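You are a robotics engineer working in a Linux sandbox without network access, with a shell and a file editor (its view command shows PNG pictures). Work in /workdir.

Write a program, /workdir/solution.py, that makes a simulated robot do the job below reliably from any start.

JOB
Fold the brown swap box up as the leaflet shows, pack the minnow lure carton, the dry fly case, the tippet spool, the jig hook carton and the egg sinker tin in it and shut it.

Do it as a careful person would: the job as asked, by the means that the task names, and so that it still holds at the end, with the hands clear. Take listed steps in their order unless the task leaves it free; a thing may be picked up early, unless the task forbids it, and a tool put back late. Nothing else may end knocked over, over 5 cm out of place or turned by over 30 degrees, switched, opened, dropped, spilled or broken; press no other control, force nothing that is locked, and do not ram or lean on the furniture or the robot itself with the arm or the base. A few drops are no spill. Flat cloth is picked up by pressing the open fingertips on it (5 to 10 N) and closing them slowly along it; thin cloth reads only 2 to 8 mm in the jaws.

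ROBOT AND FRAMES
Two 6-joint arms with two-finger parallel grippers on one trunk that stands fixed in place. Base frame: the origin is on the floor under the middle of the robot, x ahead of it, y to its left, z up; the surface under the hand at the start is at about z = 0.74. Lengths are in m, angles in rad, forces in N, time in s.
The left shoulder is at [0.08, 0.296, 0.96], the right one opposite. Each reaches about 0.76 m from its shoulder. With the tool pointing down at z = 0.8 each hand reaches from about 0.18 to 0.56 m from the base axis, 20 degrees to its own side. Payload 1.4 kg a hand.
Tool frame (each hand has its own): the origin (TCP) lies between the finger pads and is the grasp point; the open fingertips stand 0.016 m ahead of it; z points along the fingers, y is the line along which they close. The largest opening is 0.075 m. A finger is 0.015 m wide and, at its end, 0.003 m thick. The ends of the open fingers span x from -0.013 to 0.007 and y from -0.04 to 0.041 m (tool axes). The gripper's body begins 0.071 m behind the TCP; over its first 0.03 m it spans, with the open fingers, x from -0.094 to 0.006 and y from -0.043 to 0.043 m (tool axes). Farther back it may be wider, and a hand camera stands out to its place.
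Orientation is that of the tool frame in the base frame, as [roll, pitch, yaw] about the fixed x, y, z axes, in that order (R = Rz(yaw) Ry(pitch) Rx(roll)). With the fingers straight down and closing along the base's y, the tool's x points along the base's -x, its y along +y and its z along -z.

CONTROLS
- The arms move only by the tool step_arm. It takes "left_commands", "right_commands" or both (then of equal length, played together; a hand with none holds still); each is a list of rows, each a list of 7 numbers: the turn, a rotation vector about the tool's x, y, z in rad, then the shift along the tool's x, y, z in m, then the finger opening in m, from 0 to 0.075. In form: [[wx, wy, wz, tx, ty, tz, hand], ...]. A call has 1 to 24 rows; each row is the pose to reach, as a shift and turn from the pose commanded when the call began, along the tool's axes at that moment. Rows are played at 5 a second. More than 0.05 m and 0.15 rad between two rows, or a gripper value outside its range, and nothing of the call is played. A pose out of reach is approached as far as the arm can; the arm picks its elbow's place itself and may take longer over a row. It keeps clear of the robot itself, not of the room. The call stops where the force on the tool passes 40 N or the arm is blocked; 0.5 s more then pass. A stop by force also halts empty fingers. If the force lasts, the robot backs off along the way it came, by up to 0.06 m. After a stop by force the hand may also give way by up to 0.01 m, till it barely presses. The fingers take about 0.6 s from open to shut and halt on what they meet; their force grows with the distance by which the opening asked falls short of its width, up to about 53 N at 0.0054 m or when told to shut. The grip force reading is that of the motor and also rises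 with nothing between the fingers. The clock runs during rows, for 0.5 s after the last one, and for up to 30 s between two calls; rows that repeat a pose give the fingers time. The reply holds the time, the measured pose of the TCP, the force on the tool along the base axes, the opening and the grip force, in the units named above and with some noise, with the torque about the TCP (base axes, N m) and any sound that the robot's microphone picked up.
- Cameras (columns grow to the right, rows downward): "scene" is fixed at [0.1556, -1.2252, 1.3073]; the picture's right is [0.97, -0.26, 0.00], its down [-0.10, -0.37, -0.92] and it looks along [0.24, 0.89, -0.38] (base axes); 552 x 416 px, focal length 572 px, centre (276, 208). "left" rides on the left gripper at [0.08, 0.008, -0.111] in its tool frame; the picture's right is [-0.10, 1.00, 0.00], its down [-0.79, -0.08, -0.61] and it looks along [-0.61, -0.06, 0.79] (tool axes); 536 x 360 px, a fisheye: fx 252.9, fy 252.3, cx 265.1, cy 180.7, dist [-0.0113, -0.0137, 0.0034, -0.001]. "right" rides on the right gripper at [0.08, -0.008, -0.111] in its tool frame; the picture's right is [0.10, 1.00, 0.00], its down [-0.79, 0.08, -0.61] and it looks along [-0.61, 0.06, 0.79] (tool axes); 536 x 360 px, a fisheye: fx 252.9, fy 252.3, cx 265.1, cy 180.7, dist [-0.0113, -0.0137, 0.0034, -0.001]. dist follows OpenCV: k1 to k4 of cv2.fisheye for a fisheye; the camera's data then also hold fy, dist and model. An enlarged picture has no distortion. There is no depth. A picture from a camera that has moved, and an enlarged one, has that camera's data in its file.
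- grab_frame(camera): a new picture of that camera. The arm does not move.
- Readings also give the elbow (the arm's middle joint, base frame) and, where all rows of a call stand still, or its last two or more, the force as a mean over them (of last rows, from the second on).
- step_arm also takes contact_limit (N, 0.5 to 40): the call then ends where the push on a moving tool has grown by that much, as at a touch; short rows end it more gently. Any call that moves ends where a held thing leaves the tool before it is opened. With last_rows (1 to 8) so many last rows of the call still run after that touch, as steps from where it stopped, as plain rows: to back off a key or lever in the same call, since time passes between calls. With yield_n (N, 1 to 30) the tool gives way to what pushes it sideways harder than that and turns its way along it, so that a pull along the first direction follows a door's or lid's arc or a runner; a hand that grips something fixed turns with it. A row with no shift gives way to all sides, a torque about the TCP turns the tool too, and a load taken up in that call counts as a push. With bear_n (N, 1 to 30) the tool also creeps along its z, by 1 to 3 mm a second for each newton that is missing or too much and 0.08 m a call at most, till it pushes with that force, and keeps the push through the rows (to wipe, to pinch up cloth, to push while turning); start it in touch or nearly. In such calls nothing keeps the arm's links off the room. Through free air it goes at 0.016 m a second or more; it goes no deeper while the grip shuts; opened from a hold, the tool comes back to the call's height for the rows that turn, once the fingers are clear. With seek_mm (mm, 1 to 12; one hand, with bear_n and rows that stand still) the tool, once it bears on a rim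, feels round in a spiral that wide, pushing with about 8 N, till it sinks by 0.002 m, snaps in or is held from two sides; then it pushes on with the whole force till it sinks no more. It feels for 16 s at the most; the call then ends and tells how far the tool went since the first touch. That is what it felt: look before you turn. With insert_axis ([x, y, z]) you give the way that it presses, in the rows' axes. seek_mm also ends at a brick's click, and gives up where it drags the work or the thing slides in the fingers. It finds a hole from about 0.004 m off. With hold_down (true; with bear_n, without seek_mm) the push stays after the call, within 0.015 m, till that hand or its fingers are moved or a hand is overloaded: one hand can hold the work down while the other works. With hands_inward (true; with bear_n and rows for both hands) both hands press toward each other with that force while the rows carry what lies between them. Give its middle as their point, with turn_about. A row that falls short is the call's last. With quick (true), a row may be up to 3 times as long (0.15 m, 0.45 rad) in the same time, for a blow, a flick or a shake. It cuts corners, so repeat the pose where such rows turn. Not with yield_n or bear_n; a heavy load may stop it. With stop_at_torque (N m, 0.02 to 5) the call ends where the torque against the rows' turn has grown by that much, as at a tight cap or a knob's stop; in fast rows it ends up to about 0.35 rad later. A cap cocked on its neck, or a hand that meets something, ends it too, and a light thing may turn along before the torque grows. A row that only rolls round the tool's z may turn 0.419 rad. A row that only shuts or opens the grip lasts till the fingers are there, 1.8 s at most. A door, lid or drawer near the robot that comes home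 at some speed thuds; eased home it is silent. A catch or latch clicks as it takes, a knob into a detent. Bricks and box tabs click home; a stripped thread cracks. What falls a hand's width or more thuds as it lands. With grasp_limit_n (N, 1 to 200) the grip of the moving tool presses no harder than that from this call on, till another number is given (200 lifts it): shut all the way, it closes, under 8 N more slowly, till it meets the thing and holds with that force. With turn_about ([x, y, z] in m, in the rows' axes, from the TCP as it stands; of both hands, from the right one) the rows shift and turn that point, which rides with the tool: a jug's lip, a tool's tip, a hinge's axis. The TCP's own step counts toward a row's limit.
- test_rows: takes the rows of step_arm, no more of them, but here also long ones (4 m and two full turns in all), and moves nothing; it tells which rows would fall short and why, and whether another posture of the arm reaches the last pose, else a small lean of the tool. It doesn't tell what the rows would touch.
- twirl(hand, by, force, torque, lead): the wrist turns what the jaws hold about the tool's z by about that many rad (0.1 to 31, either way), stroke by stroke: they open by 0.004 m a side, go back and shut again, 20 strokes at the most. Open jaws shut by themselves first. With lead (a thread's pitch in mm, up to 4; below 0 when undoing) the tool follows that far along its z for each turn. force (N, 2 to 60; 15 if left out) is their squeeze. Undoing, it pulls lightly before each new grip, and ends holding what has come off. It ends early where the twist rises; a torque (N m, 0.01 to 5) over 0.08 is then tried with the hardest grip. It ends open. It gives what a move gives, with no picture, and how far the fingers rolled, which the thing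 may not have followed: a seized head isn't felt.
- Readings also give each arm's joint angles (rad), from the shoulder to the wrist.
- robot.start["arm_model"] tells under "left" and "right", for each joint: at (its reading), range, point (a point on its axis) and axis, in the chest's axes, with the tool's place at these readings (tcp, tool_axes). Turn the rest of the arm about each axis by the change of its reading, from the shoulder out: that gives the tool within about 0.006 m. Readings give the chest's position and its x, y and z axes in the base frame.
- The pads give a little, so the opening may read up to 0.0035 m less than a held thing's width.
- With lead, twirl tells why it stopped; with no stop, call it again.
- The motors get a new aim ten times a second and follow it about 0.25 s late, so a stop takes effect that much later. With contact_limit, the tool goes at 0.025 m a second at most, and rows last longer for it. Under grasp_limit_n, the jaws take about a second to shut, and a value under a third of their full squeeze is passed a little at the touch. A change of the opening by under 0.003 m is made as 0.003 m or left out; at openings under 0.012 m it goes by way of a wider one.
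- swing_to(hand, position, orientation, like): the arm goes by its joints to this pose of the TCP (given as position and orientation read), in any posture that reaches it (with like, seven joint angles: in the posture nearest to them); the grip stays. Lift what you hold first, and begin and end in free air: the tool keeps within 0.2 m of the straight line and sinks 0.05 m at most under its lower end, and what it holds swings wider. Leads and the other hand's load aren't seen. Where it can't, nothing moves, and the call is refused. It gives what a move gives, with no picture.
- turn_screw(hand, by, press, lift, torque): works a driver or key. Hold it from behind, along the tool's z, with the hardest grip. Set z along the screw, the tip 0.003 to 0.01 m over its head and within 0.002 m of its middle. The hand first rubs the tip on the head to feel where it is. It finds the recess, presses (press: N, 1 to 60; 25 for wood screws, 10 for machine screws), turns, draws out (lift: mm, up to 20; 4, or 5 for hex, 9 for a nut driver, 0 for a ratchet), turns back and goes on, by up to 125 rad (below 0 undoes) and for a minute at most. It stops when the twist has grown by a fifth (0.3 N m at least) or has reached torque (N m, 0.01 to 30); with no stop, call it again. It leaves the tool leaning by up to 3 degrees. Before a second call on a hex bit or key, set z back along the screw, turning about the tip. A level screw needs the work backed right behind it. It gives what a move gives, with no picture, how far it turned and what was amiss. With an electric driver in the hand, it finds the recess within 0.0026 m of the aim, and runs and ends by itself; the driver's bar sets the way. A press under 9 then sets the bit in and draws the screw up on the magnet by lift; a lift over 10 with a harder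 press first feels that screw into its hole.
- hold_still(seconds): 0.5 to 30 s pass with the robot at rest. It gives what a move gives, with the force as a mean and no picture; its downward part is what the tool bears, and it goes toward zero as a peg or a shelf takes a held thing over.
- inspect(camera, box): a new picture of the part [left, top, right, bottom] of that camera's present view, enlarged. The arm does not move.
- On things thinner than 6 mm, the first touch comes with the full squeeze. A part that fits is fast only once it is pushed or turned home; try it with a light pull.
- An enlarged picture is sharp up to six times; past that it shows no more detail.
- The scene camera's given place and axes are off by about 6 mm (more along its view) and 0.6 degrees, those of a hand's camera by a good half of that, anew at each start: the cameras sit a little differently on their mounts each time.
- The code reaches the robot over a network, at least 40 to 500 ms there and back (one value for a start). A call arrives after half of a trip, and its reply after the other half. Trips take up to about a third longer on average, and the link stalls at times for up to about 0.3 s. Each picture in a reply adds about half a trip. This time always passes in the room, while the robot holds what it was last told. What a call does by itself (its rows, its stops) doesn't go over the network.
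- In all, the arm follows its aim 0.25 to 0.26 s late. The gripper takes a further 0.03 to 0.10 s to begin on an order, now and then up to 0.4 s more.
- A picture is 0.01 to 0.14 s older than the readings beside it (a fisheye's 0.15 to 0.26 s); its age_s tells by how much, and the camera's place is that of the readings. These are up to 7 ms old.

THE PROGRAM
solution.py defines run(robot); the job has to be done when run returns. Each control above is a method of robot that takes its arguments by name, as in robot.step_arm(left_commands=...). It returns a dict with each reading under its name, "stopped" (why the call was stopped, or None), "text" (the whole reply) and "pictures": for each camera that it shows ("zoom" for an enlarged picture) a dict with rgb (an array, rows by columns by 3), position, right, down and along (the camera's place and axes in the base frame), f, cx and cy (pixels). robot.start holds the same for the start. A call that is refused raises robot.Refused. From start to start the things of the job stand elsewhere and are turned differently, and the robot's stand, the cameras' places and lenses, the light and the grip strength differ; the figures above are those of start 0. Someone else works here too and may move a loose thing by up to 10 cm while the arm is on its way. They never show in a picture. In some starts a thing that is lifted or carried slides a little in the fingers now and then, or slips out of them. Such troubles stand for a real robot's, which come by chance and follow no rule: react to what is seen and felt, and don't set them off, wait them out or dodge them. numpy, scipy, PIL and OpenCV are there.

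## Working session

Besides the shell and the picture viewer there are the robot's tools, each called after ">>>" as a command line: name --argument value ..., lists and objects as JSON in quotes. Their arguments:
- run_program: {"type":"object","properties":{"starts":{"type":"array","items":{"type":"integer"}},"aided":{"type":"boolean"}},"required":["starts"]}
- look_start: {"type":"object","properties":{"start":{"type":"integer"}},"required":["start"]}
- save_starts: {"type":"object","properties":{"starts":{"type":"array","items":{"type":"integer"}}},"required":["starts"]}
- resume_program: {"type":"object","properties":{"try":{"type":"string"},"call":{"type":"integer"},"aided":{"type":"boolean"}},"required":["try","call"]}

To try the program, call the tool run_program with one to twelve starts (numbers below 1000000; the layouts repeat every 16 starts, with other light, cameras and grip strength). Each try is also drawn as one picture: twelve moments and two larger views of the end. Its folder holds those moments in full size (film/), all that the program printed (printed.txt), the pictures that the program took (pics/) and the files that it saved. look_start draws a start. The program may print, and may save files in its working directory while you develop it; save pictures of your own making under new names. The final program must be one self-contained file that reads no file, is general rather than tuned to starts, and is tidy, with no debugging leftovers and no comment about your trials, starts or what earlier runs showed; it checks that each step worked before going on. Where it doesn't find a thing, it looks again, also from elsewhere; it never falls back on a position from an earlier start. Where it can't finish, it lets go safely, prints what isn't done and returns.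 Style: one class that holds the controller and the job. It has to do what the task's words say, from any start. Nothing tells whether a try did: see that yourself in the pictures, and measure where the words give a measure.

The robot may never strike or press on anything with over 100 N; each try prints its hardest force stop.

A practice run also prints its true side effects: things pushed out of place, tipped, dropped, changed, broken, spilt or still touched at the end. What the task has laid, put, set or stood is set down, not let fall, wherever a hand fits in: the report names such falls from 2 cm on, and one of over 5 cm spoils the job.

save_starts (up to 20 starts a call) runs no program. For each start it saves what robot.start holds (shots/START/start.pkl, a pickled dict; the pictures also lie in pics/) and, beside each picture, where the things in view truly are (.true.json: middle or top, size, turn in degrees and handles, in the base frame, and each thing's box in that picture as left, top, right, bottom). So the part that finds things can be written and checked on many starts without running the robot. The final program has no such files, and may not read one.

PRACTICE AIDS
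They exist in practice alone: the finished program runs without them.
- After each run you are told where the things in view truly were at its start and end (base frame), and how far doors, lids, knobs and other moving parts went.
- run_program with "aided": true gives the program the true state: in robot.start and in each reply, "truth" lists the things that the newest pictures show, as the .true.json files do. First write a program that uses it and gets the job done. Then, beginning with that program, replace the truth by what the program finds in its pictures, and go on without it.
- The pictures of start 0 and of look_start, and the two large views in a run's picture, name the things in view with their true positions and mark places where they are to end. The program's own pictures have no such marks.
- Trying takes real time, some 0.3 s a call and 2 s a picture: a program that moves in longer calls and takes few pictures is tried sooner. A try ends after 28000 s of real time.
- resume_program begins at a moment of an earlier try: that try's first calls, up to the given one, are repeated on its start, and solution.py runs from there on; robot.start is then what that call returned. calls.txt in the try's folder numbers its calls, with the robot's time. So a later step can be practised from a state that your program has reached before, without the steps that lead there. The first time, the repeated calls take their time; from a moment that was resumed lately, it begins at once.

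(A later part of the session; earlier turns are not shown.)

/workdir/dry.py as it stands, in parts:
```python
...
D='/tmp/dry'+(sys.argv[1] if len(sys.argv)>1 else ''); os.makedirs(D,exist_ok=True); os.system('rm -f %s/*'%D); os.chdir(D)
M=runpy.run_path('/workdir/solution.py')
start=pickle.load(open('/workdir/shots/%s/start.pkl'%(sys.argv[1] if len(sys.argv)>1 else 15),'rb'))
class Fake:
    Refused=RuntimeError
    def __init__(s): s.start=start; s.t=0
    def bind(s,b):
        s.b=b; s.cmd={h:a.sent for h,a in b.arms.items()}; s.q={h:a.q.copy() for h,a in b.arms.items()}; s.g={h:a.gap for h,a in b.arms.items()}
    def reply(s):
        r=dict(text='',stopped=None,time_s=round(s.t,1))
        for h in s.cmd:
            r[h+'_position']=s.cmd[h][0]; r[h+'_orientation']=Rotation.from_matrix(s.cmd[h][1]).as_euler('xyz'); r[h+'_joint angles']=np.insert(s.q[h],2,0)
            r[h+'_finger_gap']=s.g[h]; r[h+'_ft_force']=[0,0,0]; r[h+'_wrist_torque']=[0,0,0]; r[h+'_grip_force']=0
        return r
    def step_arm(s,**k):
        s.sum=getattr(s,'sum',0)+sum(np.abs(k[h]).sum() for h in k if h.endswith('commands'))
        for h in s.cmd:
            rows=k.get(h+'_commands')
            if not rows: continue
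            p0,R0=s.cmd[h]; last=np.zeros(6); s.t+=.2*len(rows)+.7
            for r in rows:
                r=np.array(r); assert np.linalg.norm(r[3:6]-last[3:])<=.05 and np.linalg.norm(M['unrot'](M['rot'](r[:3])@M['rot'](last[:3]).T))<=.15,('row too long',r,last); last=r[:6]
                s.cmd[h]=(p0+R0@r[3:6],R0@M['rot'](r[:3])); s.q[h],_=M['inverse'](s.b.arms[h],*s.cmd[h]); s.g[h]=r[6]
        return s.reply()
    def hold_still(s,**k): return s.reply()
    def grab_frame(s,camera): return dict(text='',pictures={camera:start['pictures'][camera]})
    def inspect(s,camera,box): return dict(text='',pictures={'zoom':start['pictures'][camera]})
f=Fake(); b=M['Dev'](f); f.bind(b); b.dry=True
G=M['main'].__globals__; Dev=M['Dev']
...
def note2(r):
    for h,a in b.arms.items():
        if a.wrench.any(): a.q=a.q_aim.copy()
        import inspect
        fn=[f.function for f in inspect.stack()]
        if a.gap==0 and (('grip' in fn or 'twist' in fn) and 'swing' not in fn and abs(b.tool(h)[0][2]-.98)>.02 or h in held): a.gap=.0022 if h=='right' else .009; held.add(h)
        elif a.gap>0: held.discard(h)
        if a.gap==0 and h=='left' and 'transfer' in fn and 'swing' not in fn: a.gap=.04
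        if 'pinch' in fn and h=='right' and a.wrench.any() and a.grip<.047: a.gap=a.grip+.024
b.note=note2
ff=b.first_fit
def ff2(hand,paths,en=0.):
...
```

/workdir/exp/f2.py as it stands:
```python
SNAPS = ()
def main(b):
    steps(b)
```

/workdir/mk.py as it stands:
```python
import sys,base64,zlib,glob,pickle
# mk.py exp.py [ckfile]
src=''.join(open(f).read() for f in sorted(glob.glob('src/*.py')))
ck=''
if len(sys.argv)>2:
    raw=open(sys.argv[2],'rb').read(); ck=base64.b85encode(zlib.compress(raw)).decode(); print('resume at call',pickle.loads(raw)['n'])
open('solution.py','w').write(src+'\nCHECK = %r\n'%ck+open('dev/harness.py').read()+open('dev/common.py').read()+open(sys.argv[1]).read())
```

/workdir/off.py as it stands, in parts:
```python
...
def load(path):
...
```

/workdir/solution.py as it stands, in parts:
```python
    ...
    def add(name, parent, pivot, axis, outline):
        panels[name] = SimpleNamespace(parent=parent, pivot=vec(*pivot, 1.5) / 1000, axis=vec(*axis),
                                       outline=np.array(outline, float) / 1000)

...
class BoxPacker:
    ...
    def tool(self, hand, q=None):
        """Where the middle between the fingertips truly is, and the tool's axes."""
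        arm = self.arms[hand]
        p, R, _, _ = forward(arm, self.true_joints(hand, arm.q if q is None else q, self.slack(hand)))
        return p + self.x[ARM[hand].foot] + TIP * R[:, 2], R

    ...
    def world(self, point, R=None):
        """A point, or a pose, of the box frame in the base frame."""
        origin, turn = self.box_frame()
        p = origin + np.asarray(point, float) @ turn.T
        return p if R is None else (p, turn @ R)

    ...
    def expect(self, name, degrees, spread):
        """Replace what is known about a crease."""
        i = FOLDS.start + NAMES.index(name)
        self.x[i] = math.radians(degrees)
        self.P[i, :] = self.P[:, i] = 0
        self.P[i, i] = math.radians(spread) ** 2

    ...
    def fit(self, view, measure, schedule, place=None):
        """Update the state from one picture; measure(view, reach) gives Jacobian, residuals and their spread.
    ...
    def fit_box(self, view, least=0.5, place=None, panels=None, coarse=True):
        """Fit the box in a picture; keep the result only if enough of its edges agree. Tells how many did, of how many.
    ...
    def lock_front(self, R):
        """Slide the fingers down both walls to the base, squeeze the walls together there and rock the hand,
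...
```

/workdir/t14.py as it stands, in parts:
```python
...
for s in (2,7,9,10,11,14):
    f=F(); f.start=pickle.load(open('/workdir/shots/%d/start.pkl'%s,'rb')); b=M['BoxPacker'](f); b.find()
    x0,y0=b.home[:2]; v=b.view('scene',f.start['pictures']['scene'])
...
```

```bash
cd /workdir && python3 mk.py exp/f2.py && time python3 dry.py 14 v | tail -1; cut -c1-330 /tmp/dry14/log.txt | head -80; nproc
```

```text
dry ok 547 calls 1072 s sum 2027.961585
===== find
  fit 0 right [249. 249.]
  fit 0 scene [282. 282.]
home [ 0.46  -0.298  0.741]
===== fold_sides
   right pinch [ 0.46 -0.3 ] -> (0, np.float64(0.035)) r0.64(jL@13) 44(tab@4) | r0.37(j5@13) 35(tab@4) | r0.62(j5@13) 41(tab@4) | r0.44(j5@13) 36(tab@4) | r0.64(jL@13) 70(tab@4) | r0.37(j5@13) 63(tab@4) | r0.63(j5@13) 68(tab@4) | r0.44(j5@13) 64(tab@4) | r0.64(jL@13) 75(tab@3) | r0.36(j5@13) 75(tab@3) | r0.62(j5@13) 75(tab@3) | 
   right press [ 0.46 -0.3 ] -> (0, np.float64(0.07)) r0.57(j3@0) 79(tab@2) | r0.99(j3@0) 75(tab@2) | r0.70(j2@4) 37(tab@2)
   left press [ 0.37 -0.3 ] -> (1, np.float64(0.008)) X | r0.08(j2@0) 41(tab@2) | r0.30(jL@0) 40(tab@4) | r0.64(j2@0) 41(plat28@2) | r0.71(j1@4) 24(tab@2)
   right overfold [ 0.37 -0.3 ] -> (2, np.float64(0.042)) X | r0.04(j3@0) 53(tab@2) | r0.29(j3@0) 51(arm16@20) | r0.40(jL@20) 40(arm16@20) | r0.29(jL@20) 24(tab@2) | r0.71(jL@20) 39(arm16@20) | r0.29(j3@0) 41(tab@2) | r0.53(j3@6) 35(tab@2) | r0.59(jL@20) 30(tab@2)
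   right press [ 0.37 -0.3 ] -> (0, np.float64(0.048)) r0.75(j3@0) 57(tab@4) | r0.59(j2@4) 10(tab@4) | r0.31(j2@4) -30(tab@4)
   right overfold [ 0.4 -0.3] -> (3, np.float64(0.017)) X | X | r0.04(j5@1) 12(plat22@1) | r0.14(j5@1) 26(plat22@1) | X | r0.38(j2@2) 17(plat22@1) | r0.53(j3@24) -18(plat28@3) | r0.54(j4@9) -21(plat28@5) | r0.50(j4@8) -30(plat28@3)
===== fold_ears
   right fold_ear [ 0.4 -0.3] -> (4, np.float64(0.016)) X | X | X | r0.01(j5@4) 32(plat22@2) | r0.26(j5@0) 25(plat22@2)
   right fold_ear [ 0.37 -0.3 ] -> (1, np.float64(0.009)) X | r0.08(j3@0) 47(arm16@15) | r0.19(j5@7) 50(tab@2) | r0.40(j5@8) 49(tab@2) | r0.10(j3@0) 60(tab@2) | r0.12(j3@0) 46(tab@2) | r0.31(j3@0) 36(tab@2) | r0.56(j4@11) 31(tab@2)
   right press [ 0.37 -0.3 ] -> (0, np.float64(0.027)) r0.20(j5@0) 36(tab@2) | r0.71(j3@0) 41(tab@2) | r0.76(j3@0) 40(tab@4) | r0.79(j4@1) 21(tab@4) | r0.68(j4@1) 25(tab@2)
   left fold_ear [ 0.37 -0.3 ] -> (6, np.float64(0.022)) X | X | X | X | X | X | r0.18(jL@2) 31(tab@7) | r0.37(jL@0) 29(tab@2)
   left square_side [ 0.37 -0.3 ] -> (8, np.float64(0.032)) X | X | X | X | X | X | X | r0.00(j2@0) 59(tab@1) | r0.17(jL@5) 54(tab@1)
   left fold_ear [ 0.4 -0.3] -> (1, np.float64(0.021)) X | r0.14(j2@15) 30(plat20@2) | r0.57(j2@15) 19(tab@2) | r0.54(j2@15) -1(plat28@2) | r0.16(j2@15) -25(plat28@2)
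===== fold_front
   right grip [ 0.4 -0.3] -> (1, np.float64(0.006)) X | r0.07(j5@0) 63(tab@2) | r0.23(j5@1) 62(tab@3) | r0.38(j5@3) 59(tab@3)
   left raise_front [ 0.4 -0.3] -> (0, np.float64(0.018)) r0.23(jL@10) 27(tab@2) | r0.62(j2@10) 27(tab@2) | r0.84(j2@10) 25(tab@2) | r0.90(j5@10) 21(tab@2)
  remark arrange -0.009 [  0.372  -0.213 -10.   ]
   left roll_front [ 0.37 -0.21] -> (2, np.float64(-0.006)) X | X | r0.02(j2@22) 5(arm39@22) | r0.52(j2@22) -15(arm39@22) | r0.75(j2@22) -19(arm39@22)
   left press [ 0.37 -0.21] -> (1, np.float64(0.074)) X | r0.61(j2@0) 83(tab@2) | r1.11(j2@0) 47(tab@2)
===== fold_back
   left grip [ 0.37 -0.21] -> (3, np.float64(0.006)) r0.54(j2@0) 5(tab@3) | r0.74(j2@0) -11(tab@3) | r0.93(j2@0) -7(tab@3) | r0.07(j2@0) 32(tab@3) | r0.28(jL@0) 33(tab@3) | r0.58(j2@0) 16(tab@3) | r0.80(j2@0) 10(tab@3) | X | X | r0.33(jL@0) 44(tab@3) | r0.65(j2@0) 34(tab@3) | X
  remark arrange 0.012 [ 0.41 -0.19  0.  ]
   left grip [ 0.41 -0.19] -> (3, np.float64(0.015)) r0.58(j3@0) -3(tab@3) | r0.72(j3@0) -19(tab@3) | r0.88(j3@0) -9(tab@3) | r0.35(j3@0) 24(tab@3)
  remark arrange 0.009 [ 0.41 -0.19  0.  ]
   right raise_back [ 0.41 -0.19] -> (3, np.float64(0.009)) X | X | X | r0.11(j3@0) 18(tab@1) | r0.41(j4@3) 18(tab@1)
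  remark arrange 0.009 [  0.41  -0.22 -20.  ]
   left stand_lid_up [ 0.41 -0.22] -> (0, np.float64(0.014)) r0.67(j2@1) 23(tab@1)
===== fold_wings
   left grip [ 0.41 -0.22] -> (0, np.float64(0.023)) r0.53(j2@0) 32(tab@3) | r0.77(j2@0) 15(tab@3) | r0.99(j2@0) 6(tab@3) | X
  remark arrange 0.013 [  0.385  -0.238 -60.   ]
   right twist [ 0.38 -0.24] -> (2, np.float64(0.018)) X | r0.03(j3@0) 112(arm16@8) | r0.12(j3@0) 118(plat22@11) | X | r0.01(j3@0) 113(arm16@8) | r0.10(j3@0) 118(plat22@11)
  remark arrange 0.015 [  0.41   -0.239 -50.   ]
   right twist [ 0.41 -0.24] -> (2, np.float64(0.018)) r0.08(j3@0) 27(plat1@1) | r0.10(j3@0) 28(plat1@1) | r0.12(j3@0) 29(plat1@1) | r0.10(j3@15) 29(plat1@1) | r0.15(j3@15) 30(plat1@1) | r0.18(j3@0) 31(plat1@1)
  remark arrange 0.013 [  0.435  -0.231 -10.   ]
   right twist [ 0.44 -0.23] -> (4, np.float64(0.019)) r0.33(j4@12) -23(arm39@12) | r0.36(j4@12) -31(arm25@12) | r0.37(j2@12) 1(arm39@12) | r0.48(j4@12) -9(arm37@12) | r0.23(j2@12) 28(arm39@12) | r0.43(j2@12) 10(arm37@12)
===== pack
  remark arrange -0.012 [  0.385  -0.206 -10.   ]
   left ff2 [ 0.38 -0.21] -> (4, np.float64(-0.003)) X | X | X | X | r0.19(jL@0) 6(tab@2)
   pick [0.57 0.01 0.82] 7 [ 0.07 -0.55 -0.83] sway 11 0.057999999999999996
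   left approach [ 0.38 -0.21] -> (4, np.float64(-0.003)) X | X | X | X | r0.19(jL@0) 6(tab@2)
   pick [0.57 0.01 0.82] 7 [ 0.07 -0.55 -0.83] sway 11 0.057999999999999996
  spot 387 l minnow 10.50  [-49. 143.]
  spot 393 l dry fl 10.31  [-176.  182.]
   left ff2 [ 0.38 -0.21] -> (2, np.float64(0.003)) X | X | r0.24(jL@0) 12(tab@2) | r0.59(j2@0) 9(tab@2) | r0.78(j2@0) 6(tab@2)
   left approach [ 0.38 -0.21] -> (2, np.float64(0.003)) X | X | r0.24(jL@0) 12(tab@2) | r0.59(j2@0) 9(tab@2) | r0.78(j2@0) 6(tab@2)
  spot 399 l tippet 10.10  [ -5. 176.]
  spot 405 l jig ho 10.14  [ 66. 173.]
   left ff2 [ 0.38 -0.21] -> (4, np.float64(0.01)) X | X | X | X | r0.28(jL@0) 19(tab@2)
   left approach [ 0.38 -0.21] -> (4, np.float64(0.01)) X | X | X | X | r0.28(jL@0) 19(tab@2)
  spot 411 l egg si 10.10  [-102.  236.]
   pick [0.57 0.01 0.82] 7 [ 0.07 -0.55 -0.83] sway 11 0.057999999999999996
   pick [0.57 0.01 0.82] 7 [ 0.07 -0.55 -0.83] sway 11 0.057999999999999996
  spot 417 l minnow 10.49  [-77. 131.]
  spot 423 l dry fl 10.31  [-176.  182.]
  spot 429 l tippet 10.10  [ -5. 176.]
  spot 435 l jig ho 10.14  [ 66. 173.]
  spot 441 l egg si 10.10  [-102.  236.]
   pick [0.57 0.01 0.82] 7 [ 0.07 -0.55 -0.83] sway 11 0.057999999999999996
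   pick [0.57 0.01 0.82] 7 [ 0.07 -0.55 -0.83] sway 11 0.057999999999999996
  spot 447 l minnow 10.49  [-77. 131.]
   left pack [ 0.38 -0.21] -> (4, np.float64(-0.003)) X | X | X | X | r0.19(jL@0) 6(tab@2)
  spot 460 l dry fl 10.31  [-176.  182.]
  spot 473 l tippet 10.10  [ -9. 181.]
   left pack [ 0.38 -0.21] -> (2, np.float64(0.003)) X | X | r0.24(jL@0) 12(tab@2) | r0.59(j2@0) 9(tab@2) | r0.78(j2@0) 6(tab@2)
  spot 486 l jig ho 10.13  [ 65. 173.]
  spot 499 l egg si 10.10  [-104.  228.]
   left pack [ 0.38 -0.21] -> (4, np.float64(0.01)) X | X | X | X | r0.28(jL@0) 19(tab@2)
===== shut
   left grip [ 0.38 -0.21] -> (3, np.float64(0.007)) r0.62(j3@0) -11(tab@3) | r0.79(j3@0) -27(tab@3) | r0.96(j4@0) -23(tab@3) | r0.33(jL@0) 16(tab@3)
  remark arrange 0.009 [  0.41  -0.22 -20.  ]
   left shut [ 0.41 -0.22] -> (2, np.float64(0.014)) X | r0.01(j2@1) 23(tab@3) | r0.67(j2@3) 23(tab@3)
   left press [ 0.41 -0.22] -> (2, np.float64(0.061)) X | X | r0.33(jL@0) 70(tab@2) | r0.53(j2@0) 57(tab@2)
2
real	0m32.113s
user	0m31.758s
sys	0m0.522s
```

```bash
cd /workdir && ls runs/*/ck_fold_ears.pkl | wc -l; ls runs/*/ck_fold_ears.pkl | tail -40 | tr '\n' ' '; cat dev/harness.py
```

```text
84
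runs/058_start44/ck_fold_ears.pkl runs/058_start45/ck_fold_ears.pkl runs/058_start46/ck_fold_ears.pkl runs/058_start55/ck_fold_ears.pkl runs/062_start48/ck_fold_ears.pkl runs/062_start49/ck_fold_ears.pkl runs/062_start50/ck_fold_ears.pkl runs/062_start51/ck_fold_ears.pkl runs/062_start52/ck_fold_ears.pkl runs/062_start53/ck_fold_ears.pkl runs/062_start54/ck_fold_ears.pkl runs/062_start56/ck_fold_ears.pkl runs/062_start57/ck_fold_ears.pkl runs/062_start58/ck_fold_ears.pkl runs/062_start61/ck_fold_ears.pkl runs/062_start62/ck_fold_ears.pkl runs/063_start54/ck_fold_ears.pkl runs/063_start57/ck_fold_ears.pkl runs/063_start59/ck_fold_ears.pkl runs/063_start60/ck_fold_ears.pkl runs/063_start63/ck_fold_ears.pkl runs/063_start65/ck_fold_ears.pkl runs/063_start66/ck_fold_ears.pkl runs/063_start69/ck_fold_ears.pkl runs/063_start70/ck_fold_ears.pkl runs/063_start71/ck_fold_ears.pkl runs/063_start73/ck_fold_ears.pkl runs/063_start78/ck_fold_ears.pkl runs/064_start60/ck_fold_ears.pkl runs/064_start63/ck_fold_ears.pkl runs/064_start73/ck_fold_ears.pkl runs/064_start74/ck_fold_ears.pkl runs/064_start77/ck_fold_ears.pkl runs/064_start79/ck_fold_ears.pkl runs/064_start81/ck_fold_ears.pkl runs/064_start82/ck_fold_ears.pkl runs/064_start86/ck_fold_ears.pkl runs/064_start87/ck_fold_ears.pkl runs/064_start88/ck_fold_ears.pkl runs/064_start94/ck_fold_ears.pkl 

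import pickle, base64, zlib, time, traceback
np.set_printoptions(suppress=True, linewidth=200)
RECS = []; T0 = time.time()
LOG = open('log.txt', 'w')
def log(*a):
    print(*a, file=LOG, flush=True)
class Counter:
    def __init__(s, r, n):
        s.r = r; s.n = n; s.start = r.start; s.Refused = r.Refused; s.truth = {}; s.t = 0; s.pics = 0; s.last = r.start
        s.eat(r.start)
    def eat(s, r):
        for t in r.get('truth') or []:
            s.truth[t['name'].replace('brown swap box ', '')] = dict(t, n=s.n)
    def __getattr__(s, k):
        f = getattr(s.r, k)
        def g(**a):
            s.n += 1
            r = f(**a); s.eat(r); s.t = r.get('time_s', s.t)
            if 'left_position' in r: s.last = r
            txt = r['text']
            if r.get('stopped'): log('#', s.n, 'STOP', r['stopped'][:90])
            odd = [l for l in txt.split('\n') if not l.startswith(('time_s', 'left_', 'right_', 'chest', 'left joints', 'right joints', 'truth', 'stops so far', 'stopped in')) and l.strip()]
            odd = [l for l in odd if 'joints allow' not in l and len(l) > (0 if k not in ('inspect', 'grab_frame') else 90)]
            if odd: log('#', s.n, 'TEXT', [l[:260] for l in odd])
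            return r
        return g
class Dev(BoxPacker):
    def __init__(s, robot):
        s.raw = robot
        if CHECK:
            d = pickle.loads(zlib.decompress(base64.b85decode(CHECK)))
            s.robot = Counter(robot, d.pop('n')); s.robot.truth = d.pop('truth'); s.__dict__.update(d)
            for a in s.arms.values(): rest_pose(a)
            s.__dict__.setdefault('home', vec(.4, -.09, TABLE)); s.__dict__.setdefault('clicked', False); s.__dict__.setdefault('last_ranges', {}); s.__dict__.setdefault('laid', {}); s.__dict__.setdefault('shapes', dict(GOODS))
        else:
            BoxPacker.__init__(s, Counter(robot, 0))
    def note(s, reply):
        for h, a in s.arms.items():
            RECS.append((h, a.q_sent.copy(), a.q.copy(), a.force.copy(), vec(*reply[h + '_wrist_torque']), s.robot.n, a.gap, a.wrench.copy()))
    def rec(s, h):
        a = s.arms[h]; RECS.append((h, a.q_sent.copy(), a.q.copy(), a.force.copy(), vec(*s.robot.last[h + '_wrist_torque'])))
        pickle.dump(RECS, open('recs.pkl', 'wb'))
    def mark(s, name):
        s.send({'right': [(s.arms['right'].q_sent, s.arms['right'].grip)]})
        d = {k: v for k, v in s.__dict__.items() if k not in ('robot', 'raw')}
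        d['n'] = s.robot.n; d['truth'] = s.robot.truth
        pickle.dump(d, open('ck_%s.pkl' % name, 'wb')); log('MARK', name, s.robot.n, s.robot.t, 'real %.0f cpu %.0f' % (time.time() - T0, time.process_time()))
    def show(s, h, tag='', finger=0):
        p = s.finger(h, finger); a = s.arms[h]
        log('#', s.robot.n, tag, h, 't', s.robot.t, 'tip', (s.local(p) * 1e3).round(1), 'miss', (s.miss(h) * 1e3).round(1), np.degrees(unrot(s.tool(h)[1] @ s.aimed(h)[1].T)).round(1), 'F', a.force, 'gap', a.gap, 'grip', s.robot.last[h + '_grip_force'])
    def angles(s, tag=''):
        T = s.robot.truth; n = max(t['n'] for t in T.values()) if T else 0
        b = T.get('brown swap box')
        log('   ', tag, ' '.join('%s %.0f' % (TN.get(k, k), t['now']) for k, t in sorted(T.items()) if 'now' in t and t['n'] == n and abs(t['now']) > .6), b and (b['centre'], b['yaw'], b['tilt']))
    def snap(s, tag='', at=(0, 0, .02), half=.2):
        if not hasattr(s, 'scenepic'):
            s.scenepic = {k: v for k, v in s.robot.grab_frame(camera='scene')['pictures']['scene'].items() if k != 'rgb'}
        pic = s.scenepic
        Q = (s.world(at) - pic['position']) @ np.c_[pic['right'], pic['down'], pic['along']]
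        u, v = project(pic, Q); w = half * pic['f'] / Q[2]
        r = s.robot.inspect(camera='scene', box=[int(max(0, u - w)), int(max(0, v - w * .75)), int(min(552, u + w)), int(min(416, v + w * .75))])
        cv2.imwrite('s_%04d_%s.jpg' % (s.robot.n, tag), r['pictures']['zoom']['rgb'][:, :, ::-1])
        s.angles(tag)
    def match(s, views, span, ranges):
        tag = '%04d' % s.robot.n; x0 = s.x.copy()
        pickle.dump(dict(views=[{k: v for k, v in view.__dict__.items() if k not in ('rgb', 'edges')} for view in views], x=s.x, P=s.P, truth=s.robot.truth, n=s.robot.n, arms=s.arms, span=span, ranges=ranges, home=s.home), open('m_%s_%d.pkl' % (tag, span * 1000), 'wb'))
        s.counts = []; r = BoxPacker.match(s, views, span, ranges)
        for view in views: cv2.imwrite('o_%s_%s.jpg' % (tag, view.camera), overlay(s, view))
        T = {TN[k]: t['now'] for k, t in s.robot.truth.items() if k in TN and t['n'] >= s.robot.n - 2}
        d = s.x - x0
        log('  look', tag, '%.2f' % r[0], 'lead %.0f' % r[1] if ranges else ' '.join('%d/%d' % tuple(c) for c in s.counts[-len(views):]), 'span %d' % (span * 1000) if span > .02 else '', 'd %.0f %.0f %.0f' % (d[0] * 1e3, d[1] * 1e3, np.degrees(d[5])), 'at %.0f %.0f %.0f' % (s.x[0] * 1e3, s.x[1] * 1e3, np.degrees(s.x[5])),
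            ' '.join('%s %.0f/%s' % (k, s.angle(k), '%.0f' % T[k] if k in T else '?') for k in NAMES[1:] if abs(s.angle(k) - T.get(k, s.angle(k))) > 7 or k in ranges))
        return r
    def fit_box(s, view, least=.5, place=None, panels=None, coarse=True):
        c = BoxPacker.fit_box(s, view, least, place, panels, coarse); s.__dict__.setdefault('counts', []).append(c)
        if least > .6: log('  fit', s.robot.n, view.camera, c)
        return c
    def view(s, camera, pic):
        v = BoxPacker.view(s, camera, pic); v.x0 = s.x.copy(); return v
def overlay(b, view, k=1.5):
    im = cv2.resize(view.pic['rgb'][:, :, ::-1], None, fx=k, fy=k, interpolation=cv2.INTER_CUBIC)
    e = b.edge_profiles(view, 2.5)
    for uv, sc, sp in zip(e.uv, e.score, e.spread):
        j = sc.argmax(); ok = sc[j] > 5 and abs(e.d[j]) < sp + .25
        cv2.circle(im, tuple(np.round(((uv + .5) * k - .5) * 4).astype(int)), 5, (0, 255, 0) if ok else (0, 0, 255), -1, cv2.LINE_AA, 2)
    return im
def run(robot):
    b = Dev(robot)
    try:
        main(b)
    except Exception:
        log(traceback.format_exc()); print(traceback.format_exc()[-600:])
    pickle.dump(RECS, open('recs.pkl', 'wb'))
```

```bash
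cd /workdir && cat > mc.py <<'EOF'
"""Monte-Carlo dry run (kinematics only): mc.py layout seed  -> one line"""
import sys,os,pickle,glob,json,numpy as np,runpy,traceback
from scipy.spatial.transform import Rotation
L,SEED=int(sys.argv[1]),int(sys.argv[2]); rng=np.random.default_rng([L,SEED])
D='/tmp/mc/%d_%d'%(L,SEED); os.makedirs(D,exist_ok=True); os.chdir(D)
M=runpy.run_path(os.environ.get('SOL','/workdir/solution.py'))
start=pickle.load(open('/workdir/shots/%d/start.pkl'%L,'rb'))
exec(open('/workdir/dry.py').read().split('class Fake:')[1].split('f=Fake()')[0].join(['class Fake:','']))
f=Fake(); b=M['Dev'](f); f.bind(b); b.dry=True
G=M['main'].__globals__; Dev=M['Dev']; log=G['log']
cks=sorted(glob.glob('/workdir/runs/0[5-6]*/ck_fold_ears.pkl')); cks=[c for c in cks if c<'/workdir/runs/065']
X=None
while X is None or len(X)!=len(b.x): X=pickle.load(open(cks[rng.integers(len(cks))],'rb'))['x']
def stack():
    fr,out=sys._getframe(1),[]
    while fr: out.append(fr.f_code.co_name); fr=fr.f_back
    return out
moved=[0]
placed=b.placed
def placed2(*a): placed(*a); moved[0]=1
b.placed=placed2
SPREAD=dict(sideN=3,sideF=3,front=5,back=3,lid=4)
def look(*hands,**creases):
    fn=stack()
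    for k,(lo,a,hi) in creases.items():
        s=SPREAD.get(k,2); b.expect(k,a+(abs(rng.normal(0,s)) if 'ear' in k or 'wing' in k or 'flap' in k else rng.normal(0,s)),1)
    if moved[0]: b.x[[0,1,5]]+=rng.normal(0,(.005,.005,.03)); moved[0]=0
    elif 'approach' not in fn: b.x[[0,1,5]]+=rng.normal(0,(.0015,.0015,.01))
    else: b.x[[0,1,5]]+=rng.normal(0,(.0005,.0005,.003))
TG={t['name']:np.array([*t['centre'][:2],t['yaw']%180-90]) for c in ('scene','left','right') for t in json.load(open('/workdir/shots/%d/pics/000_%s.true.json'%(L,c)))['things'] if t['name'] in G['GOODS']}
def locate(*names):
    for n in names: b.goods[n]=np.array([*b.world(b.laid[n])[:2],np.degrees(b.x[5])]) if n in b.laid else TG[n].copy()
    return True
b.locate=locate
b.miss=lambda h:np.zeros(3); b.look=look; b.settle=lambda *a,**k:None; b.mark=lambda n:None; b.probe=lambda *a:None; b.trace=lambda *a:None; b.spotted=lambda *a:None
b.fit_box=lambda v,l=.5,p=None,panels=None: np.array([100,100]) if hasattr(b,'found') else Dev.fit_box(b,v,l)
b.fit=lambda *a: None if hasattr(b,'found') else Dev.fit(b,*a)
TB=[t for t in json.load(open('/workdir/shots/%d/pics/000_scene.true.json'%L))['things'] if t['name']=='brown swap box'][0]
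def find():
    Dev.find(b); b.found=1
    b.x[:2]=np.array(TB['centre'][:2])+rng.normal(0,.004,2); b.home=b.x[:3].copy()
    for part in G['ARM'].values():
        for s in (part.joints,part.foot): b.x[s]=X[s]
b.find=find
def lock(R): Dev.lock_front(b,R); b.clicked=True
b.lock_front=lock
held=set()
def note2(r):
    fn=stack()
    for h,a in b.arms.items():
        a.q=a.q_aim.copy()
        if a.gap==0 and (('grip' in fn or 'twist' in fn) and 'swing' not in fn and abs(b.tool(h)[0][2]-.98)>.02 or h in held): a.gap=.0022 if h=='right' else .009; held.add(h)
        elif a.gap>0: held.discard(h)
        if a.gap==0 and h=='left' and 'transfer' in fn and 'swing' not in fn: a.gap=.04
        if 'pinch' in fn and h=='right' and a.wrench.any() and a.grip<.047: a.gap=a.grip+.024
b.note=note2
out=[]; tight={}
def remark(*a):
    fn=[n for n in stack()[1:] if n not in ('first_fit','approach','<lambda>','press','grip')]
    if a[0]=='fit':
        k=a[1][0]+':'+fn[0]; tight[k]=min(tight.get(k,1),a[2])
    if a[0]=='TROUBLE':
        tb=[t.name for t in traceback.extract_tb(sys.exc_info()[2])][1:]
        out.append('%s@%s %s'%(a[1][13:60],'>'.join(tb),np.r_[b.x[:2]*1e3,np.degrees(b.x[5])].round()))
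    log(' remark',fn[0],*a,b.x[[0,1,5]].round(3))
b.remark=remark
f.swing_to=lambda **k:f.reply()
if len(sys.argv)>3: exec(open(sys.argv[3]).read())
try: M['main'](b)
except Exception as e: out.append('CRASH '+repr(e)+str([(t.name,t.lineno) for t in traceback.extract_tb(e.__traceback__)][2:]))
print(L,SEED,'OK ' if getattr(b,'done',0)==8 else 'BAD',b.robot.n,' '.join('%s=%d'%(k,v*1e3) for k,v in tight.items() if v<-.004),'|',' || '.join(out))
EOF
cat > mcall.sh <<'EOF'
#!/bin/sh
# mcall.sh "layouts" "seeds"
cp solution.py /tmp/mc_sol.py
for s in $2; do for i in $1; do echo $i $s; done; done | SOL=/tmp/mc_sol.py OMP_NUM_THREADS=1 OPENBLAS_NUM_THREADS=1 xargs -P2 -L1 sh -c 'python3 /workdir/mc.py $0 $1 2>&1 | tail -1'
EOF
time sh mcall.sh "14" "0 1 2 3 4 5 6 7" | cut -c1-420
```

```text
14 1 OK  621  | 'the lid does not stay shut')@shut [ 388. -198.  -14.]
14 0 OK  557 l:roll_front=-10 | 
14 3 OK  546  | 'the right hand has no room to work')@fold_wings>twist>approach>first_fit [ 432. -235.  -38.]
14 2 OK  546 l:roll_front=-6 | 'the left hand has no room to work')@fold_front>roll_front>approach>first_fit [ 383. -210.  -10.]
14 5 BAD 241  | 'the left hand has no room to work')@fold_ears>square_side>approach>first_fit [ 370. -310.   -1.] || 'the left hand has no room to work')@fold_ears>square_side>approach>first_fit [ 370. -313.   -1.] || 'the left hand has no room to work')@fold_ears>square_side>approach>first_fit [ 370. -313.   -0.]
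14 4 OK  567  | 
14 6 OK  600 r:twist=-7 | 
14 7 OK  588 r:twist=-10 l:pick_paths=-5 | 'the left hand has no room to work')@fold_front>roll_front>approach>first_fit [ 359. -195.    1.] || 'the right hand has no room to work')@fold_wings>twist>approach>first_fit [ 335. -222.  -70.] || 'the right hand has no room to work')@fold_wings>twist>approach>first_fit [ 437. -229.    0.]
real	1m55.552s
user	3m23.429s
sys	0m3.869s
```

```bash
cd /workdir && (sh mcall.sh "0 1 2 3 4 5 6 7 8 9 10 11 12 13 15" "0 1 2 3" > /tmp/mc_a.txt 2>&1 &) ; cat src/d_lid.py
```

```text
    # ------------------------------------------------------------------ back wall, wings and flap

    def grip_front(self):
        """Have the left hand hold the tray by the near end of its double front wall, unless it does."""
        def paths(along=(-0.05,)):
            return self.grip_paths([(x, *spot[1:]) for x in along], [lean(0, tilt) for tilt in (25, 32, 40, 15)])

        arm, spot = self.arms["left"], vec(-0.05, 0.078, 0.028 if any(map(self.packed, self.goods)) else 0.016)
        self.withdraw("right")
        if arm.grip > 0 or arm.gap < 0.005 or np.linalg.norm(self.local(self.tool("left")[0]) - spot) > 0.014:
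            if arm.wrench.any() or arm.grip == 0 < arm.gap - 0.001:
                self.lift_off("left", 0.03)
            if self.best_fit("left", paths((-0.05, -0.02, 0.01, 0.04)))[0] < -0.008:
                self.withdraw("left")
                self.grip("right", lambda: paths((0.04, 0, -0.05)), 0.005)
                self.arrange("right", YAWS)
                self.withdraw("right")
            if self.best_fit("left", paths())[0] < -0.004:
                self.grip("left", lambda: paths((-0.02, 0.01, 0.04)), 0.005)
                self.arrange("left", YAWS, left=paths)
                self.lift_off("left", 0.03)
            self.grip("left", paths, 0.005)

    def back_paths(self):
        """Ways to get a finger under the lid's end and swing the back wall up with it."""
        def under(angle, force=1.5, radius=0.19):
            tip = crease.point + radius * crease.radial(angle) - 0.004 * crease.onward(angle)
            return pose(tip, R, 0, force * crease.onward(angle))

        crease = self.crease("back")
        low = crease.point + 0.25 * crease.out + 0.014 * UP
        for heading in (80, 70, 60, 50, 40):
            R = self.facing(rz(heading - 90) @ rx(60) @ DOWN)
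            yield [pose(low + 0.08 * UP, R, 0), pose(low), pose(low - 0.05 * crease.out),
                   under(15, radius=0.2), under(25, radius=0.2), *map(under, range(35, 102, 11)),
                   *[under(angle, 0) for angle in (90, 70, 45)], under(35, 0, 0.25)]

    def raise_back(self):
        """Lift the tray so that the lid comes off the table, and swing the back wall up."""
        poses = self.approach("right", self.back_paths)
        spot, R = self.aimed("left")
        self.reach("right", poses[1], within=0.003)
        self.move("left", pose(), pose(spot + 0.035 * UP, rot(self.crease("back").axis * 0.05) @ R), step=0.01)
        self.move("right", *poses[2:5], step=0.012)
        self.probe("right", "arc")
        self.move("left", pose(spot, R), pose(force=-18 * UP), step=0.008)
        self.move("right", *poses[5:-4], step=0.012)
        self.dwell(15)
        self.probe("right", "up")
        self.move("right", *poses[-4:], step=0.02)
        self.relax(3, "flap")
        self.loosen(0.006, 2)
        self.look("right", back=(0, 44, 55), lid=(-3, 6, 45))

    def fold_back(self, least=62):
        """Raise the back wall and the lid till the lid stands at some angle to the table."""
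        for _ in range(3):
            if self.angle("back") + self.angle("lid") < 30:
                self.grip_front()
                self.arrange("left", (0, -8, -15), right=self.back_paths)
                self.raise_back()
        if self.angle("back") + self.angle("lid") < 30:
            raise RuntimeError("the back wall does not come up")
        for attempt in range(2):
            if self.angle("back") + self.angle("lid") < least:
                self.crease_lid(48 + 6 * attempt)

    def crease_lid(self, lid):
        """Bend the lid some way over the upright back wall, so that it stays raised."""
        self.stand_tray(dict(left=self.backing_paths, right=self.lid_paths))
        self.stand_lid_up(lid)
        self.dwell(20)
        self.probe("right", "stood")
        self.let_lid_back(lid)

    def let_lid_back(self, lid):
        """Let the upright back wall and the lid spring back, and take the hands off."""
        steps = np.linspace(1, 0, 10)
        self.together({"right": [self.raising(t, lid, max(0, 7 * t - 3), 0.01 * (1 - t)) for t in steps],
                       "left": [self.backing(max(0, 7 * t - 2), 13) for t in steps]})
        self.move("right", self.raising(0, off=0.03), step=0.012)
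        self.move("left", self.backing(), self.backing(off=0.012))
        self.lift_off("left")
        self.look("left", "right", back=(5, 48, 66), lid=(0, 22, 55))

    def look_at_lid(self, *hands):
        """Look at the box, whose raised lid may have sunk or risen a little."""
        self.look(*hands, **{name: self.angle(name) + vec(-14, 0, 9) for name in ("back", "lid")})

    def wing_path(self, name, slant, lead):
        """A way to take a wing from its end, turn it far past square and let it go."""
        crease, start = self.crease(name, -0.043), self.angle(name) + lead
        down = unit(self.crease(name, 0.01).point - self.crease(name).point)

        def at(angle, gap, back=0.0):
            radial = crease.radial(angle)
            z = cos(slant) * down - sin(slant) * radial
            return pose(crease.point + 0.021 * radial - back * z, axes(z, np.cross(radial, z)), gap)

        wide = 0.04 + 0.0006 * lead
        return [at(start, wide, 0.08), at(start, wide), *[at(angle, 0) for angle in np.linspace(start, 150, 10)],
                at(120, 0), at(90, 0), at(90, 0.02), at(90, 0.02, 0.08), at(90, OPEN, 0.08)]

    def flap_path(self, slant, along):
        """A way to take the flap by its edge and turn it in, going along with the lid as that gives."""
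        start, lid, across = max(self.angle("flap"), 5), self.angle("lid"), self.box_frame()[1][:, 0]
        give = np.clip(self.angle("back") + lid - 44, 0, 34)

        def at(angle, gap, back=0.0, strain=0.0):
            crease = self.crease("flap", along, lid=lid - give * strain)
            z = sin(slant) * across - cos(slant) * crease.radial(angle)
            tip = crease.point + 0.013 * crease.radial(angle) - back * z
            return pose(tip, axes(z, np.cross(across, z)), gap, -1.5 * strain * crease.up)

        sweep = [at(start + (115 - start) * t, 0, 0, min(1, 2 * t)) for t in np.linspace(0, 1, 11)]
        return [at(start, 0.045, 0.06), at(start, 0.045), *sweep, at(92, 0, 0, 0.7), at(69, 0, 0, 0.4),
                at(69, 0.03, 0, 0.4), at(69, 0.03, 0.06, 0.4), at(69, OPEN, 0.06, 0.4)]

    def twist(self, name, rest):
        """Take a wing or the flap by its faces, turn it in so far that it springs back to its rest, and look at it."""
        def paths():
            if name == "flap":
                return (self.flap_path(slant, along) for slant in (30, 40, 48) for along in (-0.02, 0.03))
            return (self.wing_path(name, slant, lead) for lead in (0, 20) for slant in (20, 15, 10))

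        self.fold_back(52)
        self.grip_front()
        self.arrange("left", (0, -10, -20, -30, -40) if name == "flap" else (-50, -60, -70, -40), right=paths)
        arm, poses = self.arms["right"], self.approach("right", paths, self.look_at_lid, 0.014)
        self.reach("right", poses[1], step=0.015, within=0.002)
        self.move("right", *[poses[2]] * 3)
        self.probe("right", "gripped")
        if arm.gap > 0.001 and self.move("right", *poses[3:-5], step=0.008):
            self.dwell(15)
            self.probe("right", "twisted")
            if arm.gap > 0.001:
                self.expect(name, rest, 2)
            self.move("right", *poses[-5:], step=0.015)
        else:
            tip, R = self.tool("right")
            self.move("right", pose(gap=0.03), pose(tip - 0.07 * R[:, 2]), step=0.015)
            self.survey("right")
        self.look_at_lid("right")
        self.look("right", **{name: (-10, self.angle(name), 95)})

    def fold_wings(self, slack=12):
        """Fold in those of the lid's wings and flap that lack more than some degrees."""
        for name, rest in (("wingF", 89), ("wingN", 89), ("flap", 62)):
            for attempt in range(4):
                if self.angle(name) < rest - (12 if attempt else slack):
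                    self.twist(name, rest)
            if self.angle(name) < rest - 12:
                raise RuntimeError("a wing or the flap does not fold")

    # ------------------------------------------------------------------ shutting

    def astride(self, lid, press, heel, gap=0.07):
        """The pose with one fingertip low on the upright back wall and the other on the lid, and their two pushes."""
        crease = self.crease("lid", 0, back=90)
        low = crease.point - 0.0145 * crease.out - CARD / 2 * crease.up
        surface = crease.point - CARD / 2 * crease.onward(lid)
        along = (low - surface) @ crease.radial(lid)
        along += math.sqrt(along ** 2 + gap ** 2 - (low - surface) @ (low - surface))
        high = surface + along * crease.radial(lid)
        y = unit(high - low)
        R = axes(np.cross(y, -crease.axis), y)
        meet = high + crease.onward(lid) * (high - low)[2] / sin(lid)
        return pose(meet, R, gap, press * crease.onward(lid) + heel * crease.up, at=(meet - (low + high) / 2) @ R)

    def on_flap(self, R, lid, flap, push=0.0, drag=0.0, off=0.0):
        """The pose in which the shut fingers bear on the flap's outer face, the back wall being upright."""
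        crease = self.crease("flap", 0, back=90, lid=lid)
        spot = crease.point + 0.018 * crease.radial(flap) - (CARD / 2 + off) * crease.onward(flap)
        return pose(spot, R, 0, -push * self.box_frame()[1][:, 1] - drag * UP, at=(0, -0.003, 0))

    def backing(self, force=0.0, weight=0.0, off=0.0, rise=0.0):
        """The pose in which the left fingers straddle the front wall's outer edge, to back the tray and pin it."""
        tip = self.world((0, 0.083 + off, 0.036 + off / 3 + rise))
        return pose(tip, self.facing(rz(15) @ rx(-55) @ DOWN), 0.012, self.facing(vec(0, -force, -weight)), finger=1)

    def raising(self, t, end=40, force=0.0, off=0.0):
        """The pose in which a right finger has pushed the lid part of the way from its rest to an upright back wall.
        The finger slides toward the hinge, so that its friction keeps the tray from tipping."""
        back, lid = self.angle("back"), self.angle("lid")
        crease, angle = self.crease("lid", 0, back=back + (90 - back) * t), lid + (max(end, lid) - lid) * t
        spot = crease.point + (0.072 - 0.015 * t) * crease.radial(angle) - CARD / 2 * crease.onward(angle)
        spot += self.facing(vec(0, -off, 0))
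        return pose(spot, self.astride(40, 0, 0).R, 0.07, force * crease.onward(angle), finger=1)

    def flap_paths(self):
        for tilt, pitch in ((22, 0), (22, 15), (28, 25)):
            R = self.facing(rx(-tilt) @ ry(-pitch) @ DOWN)
            yield [self.on_flap(R, 72, 65), self.on_flap(R, 72, 112, 12), *self.backing_paths()[0]]

    def backing_paths(self):
        return [[self.backing(off=0.03, rise=0.05), self.backing(), self.backing(5, 13)]]

    def lid_paths(self):
        return [[self.raising(0, off=0.05), self.raising(0.5, force=2),
                 self.astride(40, 3, 0), self.astride(72, 4.5, 10.5), self.astride(83, 6.5, 0)]]

    def stand_tray(self, *needs):
        """Slide the tray, unless it stands so, to where the hands can take the paths of the first of some needs
        that can be met, and let go of it."""
        self.withdraw("right")
        for work in needs:
            if min(self.best_fit(hand, paths())[0] for hand, paths in work.items()) > -0.003 and abs(self.x[5]) < 0.6:
                break
            self.grip_front()
            if self.arrange("left", YAWS, **work) > -0.003:
                break
        if self.arms["left"].wrench.any():
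            self.lift_off("left", 0.03)
        self.look_at_lid("left")

    def stand_lid_up(self, lid=40):
        """Push the back wall upright with the right hand, while the left backs the tray."""
        self.swing("right", self.raising(0, off=0.05))
        self.approach("left", self.backing_paths)
        self.reach("left", self.backing(off=0.012), self.backing(off=0.003, rise=0.003), step=0.01)
        self.move("left", *[self.backing(2, rise=0.003)] * 2, self.backing(2.5, 13), step=0.003)
        self.probe("left", "backed")
        self.move("right", self.raising(0, off=0.05), self.raising(0, off=0.008), step=0.01)
        steps = np.linspace(0, 1, 13)
        self.together({"right": [self.raising(t, lid, t * lid / 13) for t in steps],
                       "left": [self.backing(2.5 + 2.5 * t, 13) for t in steps]})
        self.probe("right", "raised")

    def bring_lid_over(self):
        """Take the lid nearly down with one finger, while the other keeps the back wall upright; where something
        holds it up, let it back. Tells whether it came down."""
        def lower(steps):
            self.together({"right": [self.astride(lid + (AJAR - lid) * t, 3 + t, 2 * min(1, 3 * t)) for t in steps],
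                           "left": [self.backing(5, 13) for t in steps]})

        lid = max(40, self.angle("lid"))
        lower(np.linspace(0, 1, 13))
        self.probe("right", "lowered")
        if self.miss("right")[2] > 0.007:
            lower(np.linspace(1, 0, 13))
            self.let_lid_back(lid)
            return False
        self.together({"right": [self.astride(AJAR, 4, 0)] * 4,
                       "left": [self.backing(5 * t, 13 * t) for t in (0.6, 0.3, 0, 0)]})
        self.probe("right", "over")
        self.move("left", self.backing(off=0.025), step=0.012)
        return True

    def tuck_flap(self):
        """See where the flap hangs, bend it in over the front wall and take it down behind it.
        Tells whether the lid stays down."""
        _, y, z = self.local(self.finger("right", 1)) - self.local(self.crease("lid", 0, back=90).point)
        lid, flap = math.degrees(math.atan2(y, z - CARD / 2)), self.angle("flap")
        R = self.first_fit("left", self.flap_paths())[0].R
        self.move("left", self.on_flap(R, lid, flap, off=0.035), step=0.012)
        self.expect("back", 90, 1)
        self.look("left", lid=(lid - 8, lid, lid + 8), flap=(flap - 15, flap, flap + 15))
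        lid, flap, steps = self.angle("back") + self.angle("lid") - 90, self.angle("flap"), np.linspace(0, 1, 13)
        self.reach("left", self.on_flap(R, lid, flap, off=0.015), self.on_flap(R, lid, flap, off=0.003), step=0.008)
        self.together({"right": [self.astride(AJAR, 4, 10.5 * t) for t in steps],
                       "left": [self.on_flap(R, lid, flap + (112 - flap) * t, 12 * t, 0.5 + 2 * t) for t in steps]})
        self.probe("left", "bent")
        steps = steps[::2]
        self.together({"right": [self.astride(AJAR + (83 - lid) * t, 4.5, 10.5) for t in steps],
                       "left": [self.on_flap(R, lid + (85 - lid) * t, 112 - 7 * t, 12, 3) for t in steps]})
        self.probe("left", "tucked")
        self.together({"right": [self.astride(AJAR + 83 - lid + 2 * t, 4.5 + 2 * t, 10.5 * (1 - t)) for t in steps],
                       "left": [self.on_flap(R, 85 - 2 * t, 105 - 30 * t, 12 * max(0, 1 - 1.3 * t)) for t in steps]})
        self.move("right", self.astride(AJAR + 84 - lid, 2, 0))
        self.move("left", pose(self.world((0, 0.105, 0.1))), step=0.012)
        self.lift_off("right")
        self.expect("flap", 72, 2)
        self.look("left", back=(40, 87, 91), lid=(30, 84, 95))
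        self.withdraw("right")
        return self.angle("back") + self.angle("lid") > 166

    def shut(self):
        """Bring the lid over, tuck its flap in and press it home, till it is seen to stay flush."""
        for _ in range(3):
            self.withdraw("left")
            self.stand_tray(dict(left=self.flap_paths, right=self.lid_paths))
            self.stand_lid_up()
            if self.bring_lid_over() and self.tuck_flap():
                turns = [lean(0, 5), lean(0, 20), lean(0, 35), lean(-60, 40)]
                self.press("left", (0, 0.068, 0.046), turns, 7, 0.018)
                self.dwell(20)
                self.probe("left", "home")
                self.lift_off("left")
                self.expect("back", 88, 1.5)
                self.look("left", lid=(45, 91, 96))
                self.withdraw("left")
                if self.angle("back") + self.angle("lid") > 176:
                    return
            self.survey("left")
            for name in ("wingF", "wingN"):
                self.look("left", **{name: (0, self.angle(name), 95)})
            self.fold_wings(5)
        raise RuntimeError("the lid does not stay shut")
```

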